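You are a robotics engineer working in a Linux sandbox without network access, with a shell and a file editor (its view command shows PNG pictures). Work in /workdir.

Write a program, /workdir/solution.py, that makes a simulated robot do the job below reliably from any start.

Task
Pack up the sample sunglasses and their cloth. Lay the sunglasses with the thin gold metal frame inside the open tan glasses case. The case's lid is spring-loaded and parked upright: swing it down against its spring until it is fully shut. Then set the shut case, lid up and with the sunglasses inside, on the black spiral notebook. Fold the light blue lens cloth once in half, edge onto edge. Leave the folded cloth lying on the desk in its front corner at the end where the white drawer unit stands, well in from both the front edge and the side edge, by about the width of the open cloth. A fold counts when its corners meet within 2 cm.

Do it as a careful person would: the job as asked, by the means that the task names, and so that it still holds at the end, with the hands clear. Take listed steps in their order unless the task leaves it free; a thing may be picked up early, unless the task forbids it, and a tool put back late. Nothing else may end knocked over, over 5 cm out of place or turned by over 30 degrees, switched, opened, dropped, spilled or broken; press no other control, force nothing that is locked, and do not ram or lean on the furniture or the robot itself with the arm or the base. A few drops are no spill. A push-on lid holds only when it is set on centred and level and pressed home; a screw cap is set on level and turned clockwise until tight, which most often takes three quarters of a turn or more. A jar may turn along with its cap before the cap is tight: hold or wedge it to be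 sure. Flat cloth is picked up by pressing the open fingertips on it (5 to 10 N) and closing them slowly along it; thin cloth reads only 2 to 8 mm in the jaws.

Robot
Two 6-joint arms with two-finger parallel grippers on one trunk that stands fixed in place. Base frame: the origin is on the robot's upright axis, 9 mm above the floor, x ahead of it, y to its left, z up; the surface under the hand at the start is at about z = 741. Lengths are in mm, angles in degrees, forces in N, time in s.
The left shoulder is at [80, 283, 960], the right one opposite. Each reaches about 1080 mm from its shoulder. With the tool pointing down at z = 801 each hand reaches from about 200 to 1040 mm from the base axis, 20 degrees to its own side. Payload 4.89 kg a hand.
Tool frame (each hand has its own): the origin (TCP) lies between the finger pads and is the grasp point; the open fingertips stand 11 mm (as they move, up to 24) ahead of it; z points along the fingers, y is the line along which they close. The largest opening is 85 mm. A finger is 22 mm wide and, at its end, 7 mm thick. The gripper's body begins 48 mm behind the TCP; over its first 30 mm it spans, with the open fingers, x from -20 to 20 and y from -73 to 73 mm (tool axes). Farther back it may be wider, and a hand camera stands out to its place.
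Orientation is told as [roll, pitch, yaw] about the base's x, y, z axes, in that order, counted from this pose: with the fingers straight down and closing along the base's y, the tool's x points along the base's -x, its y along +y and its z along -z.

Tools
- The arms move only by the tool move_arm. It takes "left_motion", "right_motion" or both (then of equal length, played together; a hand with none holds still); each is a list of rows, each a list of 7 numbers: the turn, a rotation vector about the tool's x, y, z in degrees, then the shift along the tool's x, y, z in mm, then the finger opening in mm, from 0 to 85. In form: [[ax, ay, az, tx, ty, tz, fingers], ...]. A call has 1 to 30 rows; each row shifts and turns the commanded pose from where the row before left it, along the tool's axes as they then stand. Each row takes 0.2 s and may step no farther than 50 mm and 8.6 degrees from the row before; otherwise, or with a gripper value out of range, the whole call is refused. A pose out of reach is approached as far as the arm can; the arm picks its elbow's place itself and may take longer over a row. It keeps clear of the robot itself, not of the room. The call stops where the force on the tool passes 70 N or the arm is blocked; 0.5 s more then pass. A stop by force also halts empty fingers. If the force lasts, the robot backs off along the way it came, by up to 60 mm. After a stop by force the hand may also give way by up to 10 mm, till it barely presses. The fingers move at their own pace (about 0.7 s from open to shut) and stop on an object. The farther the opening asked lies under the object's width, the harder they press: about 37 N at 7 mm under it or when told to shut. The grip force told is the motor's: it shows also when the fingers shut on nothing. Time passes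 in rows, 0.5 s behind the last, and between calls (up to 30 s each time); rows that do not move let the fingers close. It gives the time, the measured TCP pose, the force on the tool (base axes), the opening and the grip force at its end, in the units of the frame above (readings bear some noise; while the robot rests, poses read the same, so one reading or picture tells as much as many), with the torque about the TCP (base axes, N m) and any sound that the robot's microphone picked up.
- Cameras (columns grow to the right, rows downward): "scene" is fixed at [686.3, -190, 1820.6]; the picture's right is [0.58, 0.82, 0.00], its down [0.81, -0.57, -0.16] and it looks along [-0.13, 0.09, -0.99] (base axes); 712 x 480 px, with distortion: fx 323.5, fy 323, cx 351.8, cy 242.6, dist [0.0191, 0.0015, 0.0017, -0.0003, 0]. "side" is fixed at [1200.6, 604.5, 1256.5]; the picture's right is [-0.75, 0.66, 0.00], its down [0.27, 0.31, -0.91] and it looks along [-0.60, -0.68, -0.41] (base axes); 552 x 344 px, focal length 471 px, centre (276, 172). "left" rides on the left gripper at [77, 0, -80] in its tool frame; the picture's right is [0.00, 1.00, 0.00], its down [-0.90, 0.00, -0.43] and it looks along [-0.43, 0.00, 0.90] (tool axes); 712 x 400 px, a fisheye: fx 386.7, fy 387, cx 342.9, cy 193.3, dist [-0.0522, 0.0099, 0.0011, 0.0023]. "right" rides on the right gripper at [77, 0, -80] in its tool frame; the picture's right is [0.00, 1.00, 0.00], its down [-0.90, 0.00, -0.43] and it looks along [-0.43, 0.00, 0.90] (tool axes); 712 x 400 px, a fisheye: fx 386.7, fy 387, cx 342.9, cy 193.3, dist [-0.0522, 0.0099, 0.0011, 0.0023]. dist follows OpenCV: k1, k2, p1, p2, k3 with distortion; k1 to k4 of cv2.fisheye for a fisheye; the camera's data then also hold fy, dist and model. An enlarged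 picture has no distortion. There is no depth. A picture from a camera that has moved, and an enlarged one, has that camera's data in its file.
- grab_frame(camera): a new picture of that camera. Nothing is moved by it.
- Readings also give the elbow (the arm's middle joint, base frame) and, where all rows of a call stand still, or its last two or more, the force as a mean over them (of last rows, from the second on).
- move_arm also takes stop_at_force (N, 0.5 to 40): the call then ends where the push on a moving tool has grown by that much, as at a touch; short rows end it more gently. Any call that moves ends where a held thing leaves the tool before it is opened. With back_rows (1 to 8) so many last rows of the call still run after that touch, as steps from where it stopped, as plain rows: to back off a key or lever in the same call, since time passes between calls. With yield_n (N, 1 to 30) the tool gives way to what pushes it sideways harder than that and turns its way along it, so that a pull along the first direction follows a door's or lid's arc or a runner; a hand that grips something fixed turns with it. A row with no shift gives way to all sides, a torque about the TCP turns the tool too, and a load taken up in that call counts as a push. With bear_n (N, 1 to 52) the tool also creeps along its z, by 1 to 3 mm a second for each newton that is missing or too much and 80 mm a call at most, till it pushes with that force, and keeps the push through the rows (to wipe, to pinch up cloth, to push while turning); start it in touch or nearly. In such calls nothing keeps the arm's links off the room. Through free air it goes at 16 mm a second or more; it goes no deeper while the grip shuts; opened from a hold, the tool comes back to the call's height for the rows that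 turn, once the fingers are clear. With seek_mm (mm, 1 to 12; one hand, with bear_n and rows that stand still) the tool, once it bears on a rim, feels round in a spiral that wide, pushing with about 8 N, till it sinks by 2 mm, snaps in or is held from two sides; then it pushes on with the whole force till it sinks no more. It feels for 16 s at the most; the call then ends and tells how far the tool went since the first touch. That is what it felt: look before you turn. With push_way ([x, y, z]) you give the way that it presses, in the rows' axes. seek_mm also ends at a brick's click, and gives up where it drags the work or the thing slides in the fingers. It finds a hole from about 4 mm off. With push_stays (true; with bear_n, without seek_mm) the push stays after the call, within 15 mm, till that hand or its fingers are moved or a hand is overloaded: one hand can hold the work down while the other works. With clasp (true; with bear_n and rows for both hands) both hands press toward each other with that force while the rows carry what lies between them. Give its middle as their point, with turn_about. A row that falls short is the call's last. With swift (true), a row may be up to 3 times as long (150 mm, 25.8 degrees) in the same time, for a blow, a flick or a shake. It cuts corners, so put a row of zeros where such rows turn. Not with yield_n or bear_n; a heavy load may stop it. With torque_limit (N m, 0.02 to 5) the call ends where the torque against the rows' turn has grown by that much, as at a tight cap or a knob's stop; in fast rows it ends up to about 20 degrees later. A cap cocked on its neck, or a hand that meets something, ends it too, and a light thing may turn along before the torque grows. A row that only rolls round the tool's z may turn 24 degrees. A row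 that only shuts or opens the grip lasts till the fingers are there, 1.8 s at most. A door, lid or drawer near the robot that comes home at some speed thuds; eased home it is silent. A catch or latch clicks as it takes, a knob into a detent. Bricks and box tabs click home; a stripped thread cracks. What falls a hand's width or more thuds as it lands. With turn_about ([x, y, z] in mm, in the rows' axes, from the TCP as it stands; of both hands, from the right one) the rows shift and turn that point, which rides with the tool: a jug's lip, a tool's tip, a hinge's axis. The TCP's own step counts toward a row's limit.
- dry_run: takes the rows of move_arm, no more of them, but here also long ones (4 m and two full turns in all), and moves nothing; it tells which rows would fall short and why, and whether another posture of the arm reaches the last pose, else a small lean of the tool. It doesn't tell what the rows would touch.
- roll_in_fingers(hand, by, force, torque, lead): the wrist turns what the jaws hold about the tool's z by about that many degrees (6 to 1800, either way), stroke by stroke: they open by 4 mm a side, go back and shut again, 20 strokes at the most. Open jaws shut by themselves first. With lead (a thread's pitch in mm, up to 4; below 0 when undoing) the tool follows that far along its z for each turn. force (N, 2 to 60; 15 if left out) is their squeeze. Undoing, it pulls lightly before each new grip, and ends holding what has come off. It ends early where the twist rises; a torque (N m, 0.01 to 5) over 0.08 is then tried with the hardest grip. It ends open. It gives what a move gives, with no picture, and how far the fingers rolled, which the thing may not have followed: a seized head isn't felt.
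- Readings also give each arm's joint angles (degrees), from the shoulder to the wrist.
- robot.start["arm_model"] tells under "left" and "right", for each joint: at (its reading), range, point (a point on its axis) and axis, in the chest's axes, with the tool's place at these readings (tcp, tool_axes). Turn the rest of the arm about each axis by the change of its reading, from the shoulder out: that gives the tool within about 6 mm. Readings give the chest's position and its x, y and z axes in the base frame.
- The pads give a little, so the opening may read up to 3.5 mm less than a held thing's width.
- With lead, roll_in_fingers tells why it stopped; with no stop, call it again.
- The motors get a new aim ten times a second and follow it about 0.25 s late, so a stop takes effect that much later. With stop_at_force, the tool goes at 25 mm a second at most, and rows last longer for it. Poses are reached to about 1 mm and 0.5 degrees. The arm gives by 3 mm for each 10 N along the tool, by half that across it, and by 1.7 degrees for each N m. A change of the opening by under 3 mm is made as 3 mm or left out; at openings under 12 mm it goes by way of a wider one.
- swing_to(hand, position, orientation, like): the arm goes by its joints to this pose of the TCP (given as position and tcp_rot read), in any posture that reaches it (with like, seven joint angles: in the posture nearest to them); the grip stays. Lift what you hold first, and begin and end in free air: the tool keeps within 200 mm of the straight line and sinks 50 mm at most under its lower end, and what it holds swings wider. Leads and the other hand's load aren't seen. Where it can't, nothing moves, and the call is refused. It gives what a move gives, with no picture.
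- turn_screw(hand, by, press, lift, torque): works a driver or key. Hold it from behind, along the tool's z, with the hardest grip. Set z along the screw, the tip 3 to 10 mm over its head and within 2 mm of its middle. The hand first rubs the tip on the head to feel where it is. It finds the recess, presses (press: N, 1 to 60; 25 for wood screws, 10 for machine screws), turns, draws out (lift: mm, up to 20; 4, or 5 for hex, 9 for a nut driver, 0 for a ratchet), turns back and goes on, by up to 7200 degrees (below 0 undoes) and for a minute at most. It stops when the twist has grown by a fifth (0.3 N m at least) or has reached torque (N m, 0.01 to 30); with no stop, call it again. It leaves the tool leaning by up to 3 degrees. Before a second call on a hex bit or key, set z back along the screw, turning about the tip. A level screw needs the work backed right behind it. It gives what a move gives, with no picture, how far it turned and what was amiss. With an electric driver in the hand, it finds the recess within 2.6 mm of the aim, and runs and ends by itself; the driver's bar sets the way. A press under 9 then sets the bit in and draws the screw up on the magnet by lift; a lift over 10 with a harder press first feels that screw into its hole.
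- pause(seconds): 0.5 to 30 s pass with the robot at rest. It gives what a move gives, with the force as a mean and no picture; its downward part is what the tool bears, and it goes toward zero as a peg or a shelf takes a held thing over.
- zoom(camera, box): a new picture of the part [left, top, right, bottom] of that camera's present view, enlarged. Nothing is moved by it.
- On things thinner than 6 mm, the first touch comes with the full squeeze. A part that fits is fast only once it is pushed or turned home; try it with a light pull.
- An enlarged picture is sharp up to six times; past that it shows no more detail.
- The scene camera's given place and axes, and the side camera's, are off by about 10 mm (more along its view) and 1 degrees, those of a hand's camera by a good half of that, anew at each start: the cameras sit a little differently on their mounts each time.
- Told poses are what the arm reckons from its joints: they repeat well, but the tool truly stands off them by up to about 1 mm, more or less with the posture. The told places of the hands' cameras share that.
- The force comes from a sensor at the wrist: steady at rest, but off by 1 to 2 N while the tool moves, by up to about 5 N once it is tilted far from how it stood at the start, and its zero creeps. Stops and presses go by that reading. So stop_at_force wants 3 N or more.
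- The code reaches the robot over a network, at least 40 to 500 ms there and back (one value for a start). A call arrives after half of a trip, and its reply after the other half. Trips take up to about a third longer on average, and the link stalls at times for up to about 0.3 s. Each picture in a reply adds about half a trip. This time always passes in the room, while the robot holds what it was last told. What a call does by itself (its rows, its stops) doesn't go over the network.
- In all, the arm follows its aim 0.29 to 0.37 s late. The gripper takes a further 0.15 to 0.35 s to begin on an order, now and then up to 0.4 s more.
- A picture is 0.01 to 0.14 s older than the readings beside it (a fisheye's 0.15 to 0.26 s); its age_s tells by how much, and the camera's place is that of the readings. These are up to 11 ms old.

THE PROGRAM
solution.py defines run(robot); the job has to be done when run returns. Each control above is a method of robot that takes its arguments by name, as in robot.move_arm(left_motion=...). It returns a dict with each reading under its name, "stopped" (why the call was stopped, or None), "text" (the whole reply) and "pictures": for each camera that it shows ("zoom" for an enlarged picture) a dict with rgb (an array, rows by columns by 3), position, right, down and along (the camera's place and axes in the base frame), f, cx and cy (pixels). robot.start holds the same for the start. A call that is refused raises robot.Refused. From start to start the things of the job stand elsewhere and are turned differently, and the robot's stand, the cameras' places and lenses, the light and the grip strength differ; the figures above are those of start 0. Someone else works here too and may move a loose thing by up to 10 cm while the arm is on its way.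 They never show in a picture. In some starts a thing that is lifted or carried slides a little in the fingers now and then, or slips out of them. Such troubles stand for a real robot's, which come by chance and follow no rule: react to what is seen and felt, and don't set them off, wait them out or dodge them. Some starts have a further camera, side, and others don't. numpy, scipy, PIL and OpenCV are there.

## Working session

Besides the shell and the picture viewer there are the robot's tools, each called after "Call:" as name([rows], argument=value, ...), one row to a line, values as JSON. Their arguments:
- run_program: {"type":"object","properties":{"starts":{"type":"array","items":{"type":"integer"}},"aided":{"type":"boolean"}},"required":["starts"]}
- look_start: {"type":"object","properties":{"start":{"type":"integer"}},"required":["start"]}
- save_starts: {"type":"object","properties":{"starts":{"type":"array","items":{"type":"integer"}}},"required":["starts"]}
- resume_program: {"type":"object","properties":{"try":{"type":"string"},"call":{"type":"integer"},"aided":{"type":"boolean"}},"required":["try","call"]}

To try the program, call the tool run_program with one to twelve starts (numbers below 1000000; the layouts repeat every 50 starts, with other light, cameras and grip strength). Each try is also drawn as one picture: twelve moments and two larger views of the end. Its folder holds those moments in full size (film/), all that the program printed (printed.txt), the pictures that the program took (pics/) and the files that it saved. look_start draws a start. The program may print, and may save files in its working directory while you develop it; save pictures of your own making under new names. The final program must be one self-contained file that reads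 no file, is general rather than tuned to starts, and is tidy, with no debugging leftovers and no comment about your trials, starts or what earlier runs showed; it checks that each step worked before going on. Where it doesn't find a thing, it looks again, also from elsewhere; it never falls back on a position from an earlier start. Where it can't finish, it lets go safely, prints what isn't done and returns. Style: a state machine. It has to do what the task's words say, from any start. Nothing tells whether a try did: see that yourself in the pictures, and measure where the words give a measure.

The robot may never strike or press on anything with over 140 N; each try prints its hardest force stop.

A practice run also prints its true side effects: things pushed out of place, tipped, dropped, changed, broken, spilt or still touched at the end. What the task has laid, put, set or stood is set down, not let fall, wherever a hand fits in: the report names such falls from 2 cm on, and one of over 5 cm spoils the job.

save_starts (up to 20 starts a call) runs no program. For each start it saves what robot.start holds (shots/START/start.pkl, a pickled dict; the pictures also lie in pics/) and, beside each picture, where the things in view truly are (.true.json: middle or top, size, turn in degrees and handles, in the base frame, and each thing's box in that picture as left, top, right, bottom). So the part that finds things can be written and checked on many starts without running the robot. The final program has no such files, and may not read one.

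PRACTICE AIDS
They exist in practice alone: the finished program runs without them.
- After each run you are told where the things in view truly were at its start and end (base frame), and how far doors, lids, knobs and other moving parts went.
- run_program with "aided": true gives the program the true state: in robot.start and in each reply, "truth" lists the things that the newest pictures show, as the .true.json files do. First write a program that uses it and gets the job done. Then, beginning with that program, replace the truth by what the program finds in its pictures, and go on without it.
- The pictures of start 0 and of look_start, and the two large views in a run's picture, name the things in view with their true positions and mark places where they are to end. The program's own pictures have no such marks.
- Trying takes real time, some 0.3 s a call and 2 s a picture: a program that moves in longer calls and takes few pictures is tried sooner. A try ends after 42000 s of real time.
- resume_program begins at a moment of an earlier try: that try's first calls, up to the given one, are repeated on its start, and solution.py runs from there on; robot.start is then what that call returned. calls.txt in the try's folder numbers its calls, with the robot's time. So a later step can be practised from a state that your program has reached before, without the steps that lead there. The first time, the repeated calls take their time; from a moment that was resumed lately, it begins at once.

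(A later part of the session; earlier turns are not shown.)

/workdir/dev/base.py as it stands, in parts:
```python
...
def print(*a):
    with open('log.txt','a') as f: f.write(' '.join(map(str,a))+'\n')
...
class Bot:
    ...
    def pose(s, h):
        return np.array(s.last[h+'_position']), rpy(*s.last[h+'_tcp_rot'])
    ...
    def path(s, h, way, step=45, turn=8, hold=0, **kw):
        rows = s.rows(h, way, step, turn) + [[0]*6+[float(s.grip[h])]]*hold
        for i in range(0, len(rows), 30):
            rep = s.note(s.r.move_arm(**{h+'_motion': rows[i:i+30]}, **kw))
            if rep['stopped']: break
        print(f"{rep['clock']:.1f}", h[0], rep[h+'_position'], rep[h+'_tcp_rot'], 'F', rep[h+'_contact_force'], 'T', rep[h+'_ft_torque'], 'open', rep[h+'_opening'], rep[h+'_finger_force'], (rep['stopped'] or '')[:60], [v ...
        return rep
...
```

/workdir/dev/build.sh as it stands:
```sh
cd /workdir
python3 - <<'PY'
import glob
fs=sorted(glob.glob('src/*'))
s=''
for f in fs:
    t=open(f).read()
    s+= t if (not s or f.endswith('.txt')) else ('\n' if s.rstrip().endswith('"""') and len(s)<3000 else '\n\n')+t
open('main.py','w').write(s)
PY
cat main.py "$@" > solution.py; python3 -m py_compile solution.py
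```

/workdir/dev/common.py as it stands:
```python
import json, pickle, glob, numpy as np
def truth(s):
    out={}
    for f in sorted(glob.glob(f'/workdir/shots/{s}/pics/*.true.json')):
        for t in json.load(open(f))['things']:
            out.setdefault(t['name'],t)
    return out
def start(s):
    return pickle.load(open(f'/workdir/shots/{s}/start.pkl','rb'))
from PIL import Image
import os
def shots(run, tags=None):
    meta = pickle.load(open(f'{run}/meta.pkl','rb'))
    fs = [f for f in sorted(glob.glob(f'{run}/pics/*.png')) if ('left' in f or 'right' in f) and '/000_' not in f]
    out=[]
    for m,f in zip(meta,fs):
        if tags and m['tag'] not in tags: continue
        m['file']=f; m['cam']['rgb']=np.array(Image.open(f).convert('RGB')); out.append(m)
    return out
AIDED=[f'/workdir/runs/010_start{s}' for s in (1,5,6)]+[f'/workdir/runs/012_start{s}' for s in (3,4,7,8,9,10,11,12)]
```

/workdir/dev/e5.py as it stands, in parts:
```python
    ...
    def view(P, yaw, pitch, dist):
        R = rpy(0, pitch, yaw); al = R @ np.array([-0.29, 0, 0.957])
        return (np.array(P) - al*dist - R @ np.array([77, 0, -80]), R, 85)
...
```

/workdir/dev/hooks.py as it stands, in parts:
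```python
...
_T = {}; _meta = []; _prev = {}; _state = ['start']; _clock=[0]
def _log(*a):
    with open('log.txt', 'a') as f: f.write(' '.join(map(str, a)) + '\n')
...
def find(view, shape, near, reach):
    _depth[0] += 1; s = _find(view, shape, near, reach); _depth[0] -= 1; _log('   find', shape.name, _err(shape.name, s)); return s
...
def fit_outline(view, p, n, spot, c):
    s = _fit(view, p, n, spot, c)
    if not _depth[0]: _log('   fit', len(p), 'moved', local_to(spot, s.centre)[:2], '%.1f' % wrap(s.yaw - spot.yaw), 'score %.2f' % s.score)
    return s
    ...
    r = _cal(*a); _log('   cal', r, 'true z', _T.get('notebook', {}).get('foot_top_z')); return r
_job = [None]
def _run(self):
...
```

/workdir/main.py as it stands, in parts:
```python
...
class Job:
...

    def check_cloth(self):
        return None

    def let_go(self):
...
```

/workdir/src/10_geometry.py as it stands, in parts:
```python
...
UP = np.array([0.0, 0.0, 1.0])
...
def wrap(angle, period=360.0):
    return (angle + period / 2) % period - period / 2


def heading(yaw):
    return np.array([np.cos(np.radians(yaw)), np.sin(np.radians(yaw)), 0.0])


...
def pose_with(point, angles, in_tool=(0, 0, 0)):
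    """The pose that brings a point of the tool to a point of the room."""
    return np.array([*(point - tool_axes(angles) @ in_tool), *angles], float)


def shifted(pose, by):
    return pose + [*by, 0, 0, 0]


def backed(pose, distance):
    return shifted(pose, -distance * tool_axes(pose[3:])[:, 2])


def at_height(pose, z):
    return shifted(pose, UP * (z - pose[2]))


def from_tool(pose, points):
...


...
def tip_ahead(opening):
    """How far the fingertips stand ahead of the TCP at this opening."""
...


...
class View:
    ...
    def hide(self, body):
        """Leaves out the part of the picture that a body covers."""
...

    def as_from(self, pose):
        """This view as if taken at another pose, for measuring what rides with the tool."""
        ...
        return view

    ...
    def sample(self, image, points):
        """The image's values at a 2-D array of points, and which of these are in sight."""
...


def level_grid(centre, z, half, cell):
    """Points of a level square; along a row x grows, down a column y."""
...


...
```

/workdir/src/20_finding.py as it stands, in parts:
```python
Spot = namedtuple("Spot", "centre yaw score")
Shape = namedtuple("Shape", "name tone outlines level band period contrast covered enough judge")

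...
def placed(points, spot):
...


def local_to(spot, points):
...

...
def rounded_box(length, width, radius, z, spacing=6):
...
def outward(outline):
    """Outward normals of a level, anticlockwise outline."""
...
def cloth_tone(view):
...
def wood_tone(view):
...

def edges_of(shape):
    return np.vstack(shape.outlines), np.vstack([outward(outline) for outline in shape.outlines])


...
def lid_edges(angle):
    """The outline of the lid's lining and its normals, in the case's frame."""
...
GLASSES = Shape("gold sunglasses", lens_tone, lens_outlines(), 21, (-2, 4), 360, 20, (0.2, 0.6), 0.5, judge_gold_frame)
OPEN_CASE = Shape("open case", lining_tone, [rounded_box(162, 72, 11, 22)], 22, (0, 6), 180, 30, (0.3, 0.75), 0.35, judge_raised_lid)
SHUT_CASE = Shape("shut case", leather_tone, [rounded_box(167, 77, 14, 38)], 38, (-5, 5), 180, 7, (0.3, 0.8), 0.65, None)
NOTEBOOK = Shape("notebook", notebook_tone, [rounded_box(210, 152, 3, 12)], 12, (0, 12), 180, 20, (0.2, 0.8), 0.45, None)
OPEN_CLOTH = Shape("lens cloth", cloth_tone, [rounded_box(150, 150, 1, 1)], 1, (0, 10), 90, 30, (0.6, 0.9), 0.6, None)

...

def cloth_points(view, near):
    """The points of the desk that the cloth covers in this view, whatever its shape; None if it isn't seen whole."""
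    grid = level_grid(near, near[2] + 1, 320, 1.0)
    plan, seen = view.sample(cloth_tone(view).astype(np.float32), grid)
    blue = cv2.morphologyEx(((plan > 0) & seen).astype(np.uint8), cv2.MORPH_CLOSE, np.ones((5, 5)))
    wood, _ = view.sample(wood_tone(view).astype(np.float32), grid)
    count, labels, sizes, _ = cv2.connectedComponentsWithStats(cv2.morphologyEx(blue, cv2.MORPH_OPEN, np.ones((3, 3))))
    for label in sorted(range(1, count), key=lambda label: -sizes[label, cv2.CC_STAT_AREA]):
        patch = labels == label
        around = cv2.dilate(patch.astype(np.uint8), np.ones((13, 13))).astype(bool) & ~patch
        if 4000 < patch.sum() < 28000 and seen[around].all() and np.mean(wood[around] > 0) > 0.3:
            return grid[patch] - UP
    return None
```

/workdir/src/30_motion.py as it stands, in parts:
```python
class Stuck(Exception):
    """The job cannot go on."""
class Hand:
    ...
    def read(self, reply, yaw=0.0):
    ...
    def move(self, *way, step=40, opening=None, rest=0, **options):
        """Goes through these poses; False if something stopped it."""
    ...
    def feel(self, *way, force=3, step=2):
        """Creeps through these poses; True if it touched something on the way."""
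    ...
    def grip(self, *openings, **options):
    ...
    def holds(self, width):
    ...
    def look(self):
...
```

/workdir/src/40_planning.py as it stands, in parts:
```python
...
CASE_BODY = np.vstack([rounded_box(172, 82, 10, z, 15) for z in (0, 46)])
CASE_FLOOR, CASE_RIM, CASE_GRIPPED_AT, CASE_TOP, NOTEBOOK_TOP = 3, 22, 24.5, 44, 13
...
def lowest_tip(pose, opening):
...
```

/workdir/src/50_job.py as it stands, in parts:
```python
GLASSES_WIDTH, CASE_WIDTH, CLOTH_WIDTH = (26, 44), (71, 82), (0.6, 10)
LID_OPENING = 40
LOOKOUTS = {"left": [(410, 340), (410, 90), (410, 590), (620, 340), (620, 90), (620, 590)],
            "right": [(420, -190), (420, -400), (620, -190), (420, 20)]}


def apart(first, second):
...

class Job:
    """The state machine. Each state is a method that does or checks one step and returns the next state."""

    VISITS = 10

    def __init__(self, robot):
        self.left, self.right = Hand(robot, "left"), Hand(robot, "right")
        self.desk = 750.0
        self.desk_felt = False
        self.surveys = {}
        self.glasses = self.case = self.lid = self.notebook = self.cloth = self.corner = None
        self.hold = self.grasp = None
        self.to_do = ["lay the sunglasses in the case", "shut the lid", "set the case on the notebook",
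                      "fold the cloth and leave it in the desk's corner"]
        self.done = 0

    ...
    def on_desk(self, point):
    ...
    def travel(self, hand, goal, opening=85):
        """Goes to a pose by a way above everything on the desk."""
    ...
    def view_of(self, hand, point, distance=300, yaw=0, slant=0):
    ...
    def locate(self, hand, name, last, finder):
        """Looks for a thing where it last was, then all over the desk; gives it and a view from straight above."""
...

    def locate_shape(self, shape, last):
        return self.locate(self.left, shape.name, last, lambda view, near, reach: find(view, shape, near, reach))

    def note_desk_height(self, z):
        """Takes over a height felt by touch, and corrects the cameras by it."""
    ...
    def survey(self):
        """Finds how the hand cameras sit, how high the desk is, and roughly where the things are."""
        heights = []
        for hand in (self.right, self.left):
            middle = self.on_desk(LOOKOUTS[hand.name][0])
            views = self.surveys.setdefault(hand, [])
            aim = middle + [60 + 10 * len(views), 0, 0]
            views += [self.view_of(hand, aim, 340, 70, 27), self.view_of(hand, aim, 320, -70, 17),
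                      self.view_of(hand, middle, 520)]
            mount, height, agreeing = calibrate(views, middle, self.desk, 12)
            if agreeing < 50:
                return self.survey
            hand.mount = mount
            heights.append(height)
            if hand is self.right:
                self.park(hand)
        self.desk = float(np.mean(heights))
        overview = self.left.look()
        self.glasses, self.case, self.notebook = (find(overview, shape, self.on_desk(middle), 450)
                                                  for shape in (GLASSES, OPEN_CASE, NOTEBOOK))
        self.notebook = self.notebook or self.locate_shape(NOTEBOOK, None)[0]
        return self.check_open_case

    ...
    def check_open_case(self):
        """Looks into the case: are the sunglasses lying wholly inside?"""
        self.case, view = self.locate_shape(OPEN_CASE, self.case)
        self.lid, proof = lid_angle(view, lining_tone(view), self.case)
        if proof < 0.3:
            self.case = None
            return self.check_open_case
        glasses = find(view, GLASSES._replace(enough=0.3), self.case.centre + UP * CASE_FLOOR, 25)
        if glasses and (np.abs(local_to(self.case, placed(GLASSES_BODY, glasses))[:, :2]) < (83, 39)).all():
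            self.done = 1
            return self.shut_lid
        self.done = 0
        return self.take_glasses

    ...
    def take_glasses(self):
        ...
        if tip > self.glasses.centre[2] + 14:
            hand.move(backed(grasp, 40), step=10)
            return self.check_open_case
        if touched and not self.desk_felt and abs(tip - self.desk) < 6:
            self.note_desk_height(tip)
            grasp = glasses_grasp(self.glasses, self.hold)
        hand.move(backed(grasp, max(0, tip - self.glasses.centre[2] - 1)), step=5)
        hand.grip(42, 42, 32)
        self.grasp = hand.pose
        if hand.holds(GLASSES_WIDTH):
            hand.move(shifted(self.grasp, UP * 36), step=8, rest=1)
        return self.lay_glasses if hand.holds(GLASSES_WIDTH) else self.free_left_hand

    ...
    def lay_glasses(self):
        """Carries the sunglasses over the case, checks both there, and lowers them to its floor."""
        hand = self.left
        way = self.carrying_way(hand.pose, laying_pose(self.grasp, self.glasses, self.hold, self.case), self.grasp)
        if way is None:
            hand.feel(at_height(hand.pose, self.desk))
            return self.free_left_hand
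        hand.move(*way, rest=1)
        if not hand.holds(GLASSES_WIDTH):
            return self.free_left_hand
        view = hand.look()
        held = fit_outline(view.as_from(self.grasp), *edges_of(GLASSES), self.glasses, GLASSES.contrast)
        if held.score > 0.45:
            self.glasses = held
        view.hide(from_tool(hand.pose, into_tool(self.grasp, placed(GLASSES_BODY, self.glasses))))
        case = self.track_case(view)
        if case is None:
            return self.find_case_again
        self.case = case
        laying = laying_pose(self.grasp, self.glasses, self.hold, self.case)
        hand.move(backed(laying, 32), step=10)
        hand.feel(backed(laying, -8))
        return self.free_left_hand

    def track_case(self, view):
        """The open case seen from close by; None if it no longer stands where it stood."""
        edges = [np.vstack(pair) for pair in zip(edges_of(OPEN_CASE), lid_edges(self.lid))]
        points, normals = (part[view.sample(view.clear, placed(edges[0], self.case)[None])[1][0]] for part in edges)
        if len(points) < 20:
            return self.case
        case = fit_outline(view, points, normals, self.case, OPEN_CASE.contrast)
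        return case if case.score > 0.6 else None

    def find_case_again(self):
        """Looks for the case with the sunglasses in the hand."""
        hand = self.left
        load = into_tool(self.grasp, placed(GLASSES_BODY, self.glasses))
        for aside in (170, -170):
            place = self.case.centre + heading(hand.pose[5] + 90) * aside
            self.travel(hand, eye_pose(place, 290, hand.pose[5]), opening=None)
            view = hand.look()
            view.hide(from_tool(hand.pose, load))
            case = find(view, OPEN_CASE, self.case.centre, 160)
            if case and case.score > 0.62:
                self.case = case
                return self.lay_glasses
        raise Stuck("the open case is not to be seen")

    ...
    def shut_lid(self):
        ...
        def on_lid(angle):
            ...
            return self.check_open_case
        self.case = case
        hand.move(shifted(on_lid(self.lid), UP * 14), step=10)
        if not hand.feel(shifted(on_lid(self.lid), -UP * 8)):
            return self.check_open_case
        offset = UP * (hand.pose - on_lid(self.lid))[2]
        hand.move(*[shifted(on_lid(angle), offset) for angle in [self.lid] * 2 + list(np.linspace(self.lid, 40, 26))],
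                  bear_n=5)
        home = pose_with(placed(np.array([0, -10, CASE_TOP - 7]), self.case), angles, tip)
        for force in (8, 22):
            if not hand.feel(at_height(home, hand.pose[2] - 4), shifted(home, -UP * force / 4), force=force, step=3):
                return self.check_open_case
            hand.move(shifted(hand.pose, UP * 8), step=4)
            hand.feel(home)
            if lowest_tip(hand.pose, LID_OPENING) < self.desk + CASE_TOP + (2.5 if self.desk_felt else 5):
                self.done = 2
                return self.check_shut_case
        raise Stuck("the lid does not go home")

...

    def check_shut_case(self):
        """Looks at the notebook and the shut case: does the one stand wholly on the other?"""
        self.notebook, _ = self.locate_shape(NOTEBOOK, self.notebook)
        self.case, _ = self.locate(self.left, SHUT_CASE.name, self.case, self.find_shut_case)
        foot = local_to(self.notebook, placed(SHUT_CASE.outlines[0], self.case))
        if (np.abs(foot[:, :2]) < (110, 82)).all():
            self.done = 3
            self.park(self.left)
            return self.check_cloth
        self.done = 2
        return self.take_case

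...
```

```bash
cd /workdir && grep -v "pic\|dry" runs/014_start9/log.txt | cut -c1-190 | sed -n '1,100p'; grep -c dry runs/014_start*/log.txt
```

```text
STATE survey desk 750.0 None 
  3.3 r [457.8, -250.0, 987.2] [-0.3, -10.0, 70.0] F [0.2, 0.4, 1.1] open 85.3 0.1  
  8.9 r [474.1, -175.2, 976.0] [0.0, 0.0, -69.8] F [-0.2, -0.4, 0.7] open 85.3 0.1  
  12.4 r [470.9, -190.0, 1170.2] [-0.2, 17.2, -0.1] F [0.1, -0.7, 1.3] open 85.3 0.1  
   cal (array([-8.2, -0.5,  7.3, -0.4, -0.4, -0.3]), np.float64(749.6198569327775), 260) true z [751.0, 764.0]
  15.9 r [479.7, -400.6, 1049.0] [0.5, -0.1, -0.2] F [0.2, 0.0, 0.9] open 85.3 0.2  
  19.2 l [448.0, 279.7, 987.5] [-0.2, -10.0, 70.1] F [-0.1, 0.0, -0.5] open 85.3 0.1  
  24.7 l [464.7, 355.2, 975.8] [0.0, 0.2, -70.1] F [-0.2, -0.2, -0.9] open 85.3 0.0  
  28.3 l [460.3, 339.9, 1171.3] [-0.3, 17.3, 0.0] F [0.3, -0.1, -0.4] open 85.3 0.0  
   cal (array([-0.4, -2.6, -0.3, -0.2, -0.2,  0.3]), np.float64(751.5376308923416), 261) true z [751.0, 764.0]
   find gold sunglasses [308.2 345.7 750.6] -105.7 score 1.00 err [1.2 0.5 0.3]
   find open case [484.8 226.8 750.6] -130.9 score 1.00 err [-0.4  0.7  0.1]
   find notebook [385.2   6.4 750.6] 18.7 score 0.74 err [ 1.  -0.9  0.7]
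STATE check_open_case desk 750.6 None 
  32.5 l [536.0, 227.7, 970.6] [0.0, 17.1, 0.0] F [-0.1, -0.6, 0.3] open 85.3 0.0  
   find open case [484.7 226.7 750.6] -130.9 score 1.00 err [-0.2  0.7  0.1]
   find gold sunglasses None
STATE take_glasses desk 750.6 100 
  35.3 l [358.6, 346.2, 971.0] [0.1, 16.9, 0.1] F [-0.4, -0.8, 0.7] open 85.3 0.1  
   find gold sunglasses [308.3 346.2 750.6] -105.8 score 0.99 err [0.7 0.5 0.2]
  41.6 l [324.4, 371.8, 904.0] [-9.8, 0.3, -105.7] F [-0.4, -0.5, 0.4] open 54.3 0.0  
   find gold sunglasses [309.  347.  750.6] -105.5 score 0.96 err [-0.3  1.   0.5]
  46.5 l [325.8, 372.1, 817.3] [-10.2, 0.0, -105.7] F [-0.1, -0.7, 0.2] open 54.3 0.0 {'stop_at_force': 6} 
   find gold sunglasses [310.3 348.6 750.6] -105.8 score 0.87 err [-2.1  1.8  0.2]
  47.8 l [327.6, 374.2, 818.5] [-9.9, -0.4, -105.7] F [-0.2, -0.9, -0.3] open 54.3 0.0  
  53.4 l [320.5, 375.7, 776.0] [-9.8, 0.3, -105.7] F [-0.3, 0.0, 0.7] open 54.3 0.1 {'stop_at_force': 3} stopped in row 25 (left hand): the force on the tool changed by as muc
   cal (array([-0.2, -2.6, -0.1, -0.2, -0.3,  0.3]), np.float64(751.2625286494456), 265) true z [751.0, 764.0]
   cal (array([-9.3, -0.3,  6. , -0.4, -0.2, -0.3]), np.float64(751.259313287769), 249) true z [751.0, 764.0]
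  55.8 l [320.1, 375.6, 780.2] [-10.2, 0.0, -105.7] F [-0.5, -0.2, -0.1] open 54.3 0.0  
  58.8 l [320.2, 375.6, 780.4] [-10.2, -0.1, -105.7] F [-0.4, -0.2, 0.3] open 35.6 17.0  
  60.7 l [319.7, 375.3, 815.6] [-10.2, 0.0, -105.7] F [-0.4, -0.2, -0.5] open 35.6 17.5  
      MOVED gold sunglasses [308. 347. 767.] [309. 347. 802.] -104.0 2 
STATE lay_glasses desk 751.3 100 Hold(yaw=np.float64(-105.76397685769177), roll=-10, pitch=0, lens=-1, away=-1)
  67.4 l [458.5, 210.8, 819.5] [-10.1, -0.1, 48.9] F [0.0, 0.4, -0.7] open 35.6 16.8  
      MOVED gold sunglasses [309. 347. 802.] [481. 233. 806.] 50.0 2 
   fit 70 moved [-7.6  4.2] -5.9 score 0.48
   fit 53 moved [ 0.2 -0.3] -0.2 score 0.98
  68.8 l [470.2, 211.3, 815.0] [-10.0, -0.1, 54.9] F [-0.3, -0.1, -0.9] open 35.6 16.5  
      MOVED gold sunglasses [481. 233. 806.] [490. 235. 802.] 56.0 2 
  73.1 l [474.8, 208.1, 784.0] [-10.0, -0.1, 54.8] F [0.2, 0.6, -0.5] open 35.6 16.9 {'stop_at_force': 3} stopped in row 18 (left hand): the force on the tool changed by as muc
      MOVED gold sunglasses [490. 235. 802.] [494. 232. 771.] 56.0 2 
STATE free_left_hand desk 751.3 100 
  75.1 l [474.5, 208.2, 784.1] [-10.0, -0.1, 54.8] F [-0.1, 0.4, -0.6] open 44.3 0.0  
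      MOVED tan case lid [530. 187. 809.] [533. 185. 809.] None None 100.0
      MOVED tan glasses case [484. 227. 762.] [486. 224. 762.] -130.0 0 
  77.0 l [469.4, 211.9, 818.6] [-10.1, -0.1, 54.8] F [0.1, 0.3, -0.8] open 44.3 0.1  
  78.3 l [462.1, 216.4, 867.7] [-10.0, -0.1, 54.9] F [0.2, 0.2, -1.3] open 44.3 0.1  
STATE check_open_case desk 751.3 100 
  79.5 l [462.2, 217.1, 901.4] [-10.1, -0.1, 54.9] F [0.3, 0.4, -0.9] open 44.3 0.0  
  82.4 l [534.6, 226.4, 971.7] [-0.3, 17.3, -0.2] F [-0.2, 0.0, 0.2] open 85.3 0.1  
   find open case [486.6 223.8 751.3] -129.3 score 0.99 err [-0.3  0.6  0.7]
   find gold sunglasses [494.6 230.6 754.3] 57.3 score 0.97 err [0.3 0.7 0.3]
STATE shut_lid desk 751.3 100 
  85.4 l [537.2, 184.1, 899.3] [0.0, 0.0, -39.1] F [0.0, 0.3, -0.2] open 40.5 0.1  
   fit 121 moved [ 0.3 -0.4] -0.0 score 0.97
  86.8 l [535.9, 182.2, 883.9] [0.1, 0.0, -39.1] F [0.2, 0.2, 0.3] open 40.5 0.0  
  89.2 l [536.8, 183.2, 871.3] [0.1, 0.0, -39.1] F [0.1, 0.5, 0.5] open 40.5 0.0 {'stop_at_force': 3} stopped in row 8 (left hand): the force on the tool changed by as much
  95.5 l [481.4, 228.3, 860.7] [0.0, 0.0, -39.6] F [0.2, 0.0, 0.0] open 40.5 0.1 {'bear_n': 5} 
      MOVED gold sunglasses [494. 232. 771.] [498. 226. 769.] 58.0 1 
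      MOVED tan case lid [533. 185. 809.] [504. 209. 809.] None None 38.2
      MOVED tan glasses case [486. 224. 762.] [490. 220. 762.] -129.0 0 
  99.8 l [479.0, 229.5, 814.9] [0.0, 0.0, -39.1] F [0.3, 0.6, 0.6] open 40.5 0.0 {'stop_at_force': 8} stopped in row 19 (left hand): the force on the tool changed by as muc
      SOUND ['click']
      MOVED gold sunglasses [498. 226. 769.] [511. 218. 769.] 63.0 1 
      MOVED tan case lid [504. 209. 809.] [496. 216. 788.] None None -0.0
      MOVED tan glasses case [490. 220. 762.] [496. 216. 762.] -129.0 0 
  101.0 l [478.8, 229.7, 822.9] [0.1, 0.0, -39.1] F [-0.5, 0.4, -0.9] open 40.5 0.1  
  102.9 l [478.8, 230.0, 815.2] [0.0, 0.0, -39.1] F [-0.1, 0.1, 0.5] open 40.5 0.1 {'stop_at_force': 3} stopped in row 6 (left hand): the force on the tool changed by as much
STATE check_shut_case desk 751.3 100 
  104.5 l [477.7, 229.8, 901.1] [0.1, 0.0, -39.1] F [-0.3, 0.2, -1.1] open 40.5 0.0  
  107.0 l [434.9, 6.8, 972.3] [0.0, 17.3, -0.1] F [-0.2, -0.3, 0.1] open 85.3 0.1  
   find notebook [384.4   5.2 751.3] 18.1 score 0.87 err [-0.1 -1.8  0.1]
  109.7 l [537.2, 224.3, 972.5] [0.0, 16.8, -0.1] F [-0.6, -1.3, 0.3] open 85.3 0.0  
   find shut case [496.4 215.9 751.3] 51.4 score 0.84 err [-0.2  0.4  0.4]
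   find shut case [494.5 209.1 764.3] 54.9 score 0.79 err [6.3 3.2 3.9]
STATE take_case desk 751.3 100 
  114.2 r [384.7, -225.7, 1082.4] [0.1, -24.8, 89.8] F [-0.6, -0.8, 0.7] open 85.3 0.1  
  116.9 l [496.8, 215.4, 916.0] [-0.3, 0.1, 51.3] F [0.3, 0.0, -0.1] open 85.3 0.1  
   find shut case [496.4 216.4 751.3] 51.0 score 0.92 err [-0.6  0.   0. ]
  119.1 l [495.8, 216.9, 830.7] [0.1, -0.2, 51.2] F [-0.5, 0.5, -0.1] open 85.3 0.1  
   find shut case [496.8 217.6 751.3] 51.5 score 0.94 err [-1.7 -0.3  0.5]
  120.6 l [496.7, 217.4, 815.6] [0.2, -0.2, 51.2] F [0.0, 0.3, 0.1] open 85.3 0.1  
  124.1 l [496.6, 217.3, 776.2] [-0.2, 0.1, 51.7] F [0.1, -0.2, -0.4] open 85.3 0.0 {'stop_at_force': 5} 
  126.1 l [496.7, 217.3, 776.5] [-0.2, 0.1, 51.7] F [-0.1, 0.0, 0.0] open 77.2 23.1  
  127.8 l [496.5, 217.2, 805.6] [-0.2, 0.1, 51.7] F [0.0, 0.4, -2.3] open 77.2 23.1  
      MOVED gold sunglasses [511. 218. 769.] [511. 218. 799.] 63.0 1 
      MOVED tan case lid [496. 216. 788.] [495. 216. 817.] None None -0.0
      MOVED tan glasses case [496. 216. 762.] [495. 216. 791.] -129.0 0 
STATE set_case desk 751.3 100 
  131.3 l [384.4, 6.0, 806.0] [0.2, 0.2, 18.1] F [0.5, 0.9, -0.7] open 77.2 23.1  
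      MOVED gold sunglasses [511. 218. 799.] [397.  -2. 799.] 29.0 2 
      MOVED tan case lid [495. 216. 817.] [383.   6. 818.] None None -0.0
      MOVED tan glasses case [495. 216. 791.] [383.   6. 792.] -162.0 0 
   find notebook [386.   -1.6 751.3] 17.9 score 0.73 err [-0.7 -8.8 -0.1]
  134.6 l [385.0, 5.4, 789.2] [-0.2, 0.1, 17.9] F [-0.4, 0.5, -0.6] open 77.2 23.2 {'stop_at_force': 6} stopped in row 12 (left hand): the force on the tool changed by as muc
      MOVED gold sunglasses [397.  -2. 799.] [397.  -3. 782.] 29.0 1 
      MOVED tan case lid [383.   6. 818.] [383.   5. 801.] None None -0.0
      MOVED tan glasses case [383.   6. 792.] [383.   5. 775.] -163.0 0 
STATE release_case desk 751.3 100 
  136.5 l [385.0, 5.3, 789.3] [0.3, 0.2, 17.9] F [-0.8, 0.0, -0.3] open 85.3 0.1  
runs/014_start0/log.txt:0
runs/014_start12/log.txt:8
runs/014_start9/log.txt:9
```

```bash
cd /workdir && python3 - <<'EOF'
p='/workdir/src/50_job.py'; s=open(p).read()
s=s.replace('''        held = fit_outline(view.as_from(self.grasp), *edges_of(GLASSES), self.glasses, GLASSES.contrast)
        if held.score > 0.45:
            self.glasses = held
''','')
s=s.replace('''        self.grasp = hand.pose
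        if hand.holds(GLASSES_WIDTH):
''','''        self.grasp = hand.pose
        self.gripped_view = hand.look()
        if hand.holds(GLASSES_WIDTH):
''')
a=s.index('        home = pose_with(placed'); b=s.index('            if lowest_tip(hand.pose, LID_OPENING)')
s=s[:a]+'''        rest_of_way = [at_height(pose, min(pose[2], hand.pose[2])) for pose in map(on_lid, (32, 24, 16))]
        for force in (8, 22):
            if not hand.feel(*rest_of_way, at_height(on_lid(16), on_lid(0)[2] - 6 - force / 3), force=force, step=3):
                return self.check_open_case
            rest_of_way = []
            hand.move(shifted(hand.pose, UP * (5 + force / 3)), step=4)
            hand.feel(shifted(hand.pose, -UP * 20))
'''+s[b:]
s=s.replace('''        self.notebook, _ = self.locate_shape(NOTEBOOK, self.notebook)
        self.case, _ = self.locate(self.left''','''        self.notebook, _ = self.locate(self.left, NOTEBOOK.name, self.notebook, self.find_notebook)
        self.case, _ = self.locate(self.left''')
s=s.replace('''    def check_shut_case(self):''','''    def find_notebook(self, view, near, reach):
        """The notebook, also with the shut case on it."""
        case = find(view, SHUT_CASE, near + UP * NOTEBOOK_TOP, reach)
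        if case:
            view.hide(placed(CASE_BODY, case))
        return find(view, NOTEBOOK, near, reach)

    def check_shut_case(self):''')
a=s.index('    def track_case'); b=s.index('    def find_case_again')
s=s[:a]+'''    def track_case(self, view):
        return track(view, *map(np.vstack, zip(edges_of(OPEN_CASE), lid_edges(self.lid))), self.case)

'''+s[b:]
s=s.replace('''        self.notebook = self.notebook or self.locate_shape(NOTEBOOK, None)[0]
''','''        self.notebook = self.notebook or self.locate(self.left, NOTEBOOK.name, None, self.find_notebook)[0]
''')
s=s.replace('''    def locate_shape(self, shape, last):
        return self.locate(self.left, shape.name, last, lambda view, near, reach: find(view, shape, near, reach))

''','')
s=s.replace('self.locate_shape(OPEN_CASE, self.case)','self.locate(self.left, OPEN_CASE.name, self.case, find_open_case)')
s=s.replace('''class Job:''','''def find_open_case(view, near, reach):
    return find(view, OPEN_CASE, near, reach)


class Job:''')
open(p,'w').write(s)

p='/workdir/src/20_finding.py'; s=open(p).read()
s=s.replace('''def edges_of(shape):''','''def track(view, points, normals, spot):
    """A known thing seen in part from close by; None if it no longer stands where it stood."""
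    seen = view.sample(view.clear, placed(points, spot)[None])[1][0]
    if seen.sum() < 20:
        return spot
    spot = fit_outline(view, points[seen], normals[seen], spot, 30)
    return spot if spot.score > 0.65 else None


def edges_of(shape):''')
a=s.index('def cloth_points')
s=s[:a]+'''def find_cloth(view, near, reach):
    """The cloth, whatever its shape, as the rectangle round it; its yaw is that of the side that points most ahead."""
    grid = level_grid(near, near[2] + 1, reach + CLOTH_SIZE / 2, 1.0)
    plan, seen = view.sample(cloth_tone(view).astype(np.float32), grid)
    wood, _ = view.sample(wood_tone(view).astype(np.float32), grid)
    blue = cv2.morphologyEx(((plan > 0) & seen).astype(np.uint8), cv2.MORPH_CLOSE, np.ones((5, 5)))
    _, labels, sizes, _ = cv2.connectedComponentsWithStats(cv2.morphologyEx(blue, cv2.MORPH_OPEN, np.ones((3, 3))))
    areas = sizes[:, cv2.CC_STAT_AREA] / CLOTH_SIZE ** 2
    for label in sorted(np.flatnonzero((areas > 0.2) & (areas < 1.25)), key=lambda label: -areas[label]):
        patch = labels == label
        around = cv2.dilate(patch.astype(np.uint8), np.ones((13, 13))).astype(bool) & ~patch
        if np.mean(wood[around] > 0) > 0.3:
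            points = grid[patch] - UP
            (x, y), _, yaw = cv2.minAreaRect(points[:, :2].astype(np.float32))
            cloth = Cloth(np.array([x, y, near[2]]), wrap(yaw, 90), None, points)
            return cloth._replace(size=np.ptp(local_to(cloth, points), axis=0)[:2])
    return None
'''
s=s.replace('''Shape = namedtuple(''','''Cloth = namedtuple("Cloth", "centre yaw size points")
Shape = namedtuple(''')
a=s.index('OPEN_CLOTH = '); b=s.index('\n',a)
s=s[:a]+'CLOTH_SIZE = 150\nCLOTH_OUTLINE = rounded_box(CLOTH_SIZE, CLOTH_SIZE, 1, 1)'+s[b:]
open(p,'w').write(s)

p='/workdir/src/60_cloth.py.txt'; s=open(p).read()
s=s.replace('''    def check_cloth(self):
        return None
''','''    def find_corner(self):
        """Finds the desk's corner, and from it the place for the folded cloth."""
        for place in LOOKOUTS["right"]:
            corner = find_desk_corner(self.view_of(self.right, self.on_desk(place) - [30, 60, 0], 500), self.desk)
            if corner:
                self.cloth_place = placed(np.array([CLOTH_INSET, CLOTH_INSET, 0]), corner)
                return self.check_cloth
        raise Stuck("the desk's corner is not to be seen")

    def check_cloth(self):
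        self.cloth, _ = self.locate(self.right, "lens cloth", self.cloth, find_cloth)
        if self.cloth.size.min() > 125:
            return self.fold_cloth
        return None

    def fold_cloth(self):
        """Pinches the middle of the near edge, draws the cloth into place, and lays that edge on the far one."""
        hand = self.right

        def pinching(cloth, height):
            point = placed(np.array([PINCH_DEPTH - (CLOTH_SIZE + PINCH_OPENING) / 2, 0, height]), cloth)
            return pose_with(point, (0, 0, cloth.yaw + 90), FINGERTIPS)

        self.travel(hand, pinching(self.cloth, 45), PINCH_OPENING)
        cloth = track(hand.look(), CLOTH_OUTLINE, outward(CLOTH_OUTLINE), Spot(*self.cloth[:2], 1))
        if cloth is None:
            return self.check_cloth
        hand.move(pinching(cloth, 12), step=12)
        hand.feel(pinching(cloth, -10))
        hand.grip(PINCH_OPENING, PINCH_OPENING, 21, 17, 13, 0, 0, bear_n=7)
        lifted = pinching(cloth, 6)
        hand.move(lifted, step=6)
        if not hand.holds(CLOTH_WIDTH):
            hand.grip(PINCH_OPENING)
            return self.check_cloth
        ahead = heading(cloth.yaw)
        drag = np.clip((cloth.centre - self.cloth_place) @ ahead + CLOTH_SIZE / 4, 15, 150)
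        start = from_tool(pinching(cloth, 1), FINGERTIPS) - ahead * drag
        hand.move(shifted(lifted, -ahead * drag), step=6)
        arc = [pose_with(start + ahead * FOLD_SPAN * (1 - np.cos(angle)) / 2 + UP * (55 * np.sin(angle) + 3.8 * angle),
                         (min(45, 17.2 * angle), 0, cloth.yaw + 90), FINGERTIPS) for angle in np.linspace(0.2, np.pi, 22)]
        hand.move(*arc)
        hand.grip(14)
        hand.move(backed(hand.pose, 40), step=8)
        return self.check_cloth
''')
open(p,'w').write(s)
p='/workdir/src/50_job.py'; s=open(p).read()
s=s.replace('''LID_OPENING = 40
''','''LID_OPENING = 40
PINCH_OPENING, PINCH_DEPTH, FOLD_SPAN = 25, 18, 116
FINGERTIPS = np.array([0, 0, tip_ahead(PINCH_OPENING)])
CLOTH_INSET = 1.22 * CLOTH_SIZE
''').replace('''            return self.check_cloth
''','''            return self.find_corner
''').replace('self.cloth = self.corner = None','self.cloth = self.cloth_place = None')
open(p,'w').write(s)
p='/workdir/dev/hooks.py'; s=open(p).read()
s=s.replace('''_job = [None]''','''_fc = find_cloth
def _cloth_truth():
    t = _T.get('lens cloth')
    if not t: return ''
    c = np.array(t['own_corners']); return 'TRUE gaps %s %s top %.0f' % (c[0]-c[3], c[1]-c[2], t['top_z']-c[:,2].min())
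def find_cloth(*a):
    c = _fc(*a); _log('   cloth', c and (c.centre, round(c.yaw,1), c.size, round(len(c.points)/c.size.prod(),2)), _cloth_truth()); return c
_fd = find_desk_corner
def find_desk_corner(*a):
    c = _fd(*a); t = _T.get('desk right corner'); _log('   corner', c, t and c and (local_to(c, np.array(t.get('centre', t.get('top')))), t['yaw']+90)); return c
_job = [None]''')
open(p,'w').write(s)
EOF
bash dev/build.sh dev/hooks.py; python3 -c "
import sys; sys.path.insert(0,'/workdir/dev')
from common import *
print(truth(0)['desk right corner'])"
```

```text
{'name': 'desk right corner', 'top': [508.0, -216.0, 741.0], 'size': [320.0, 240.0], 'yaw': -92.0}
```

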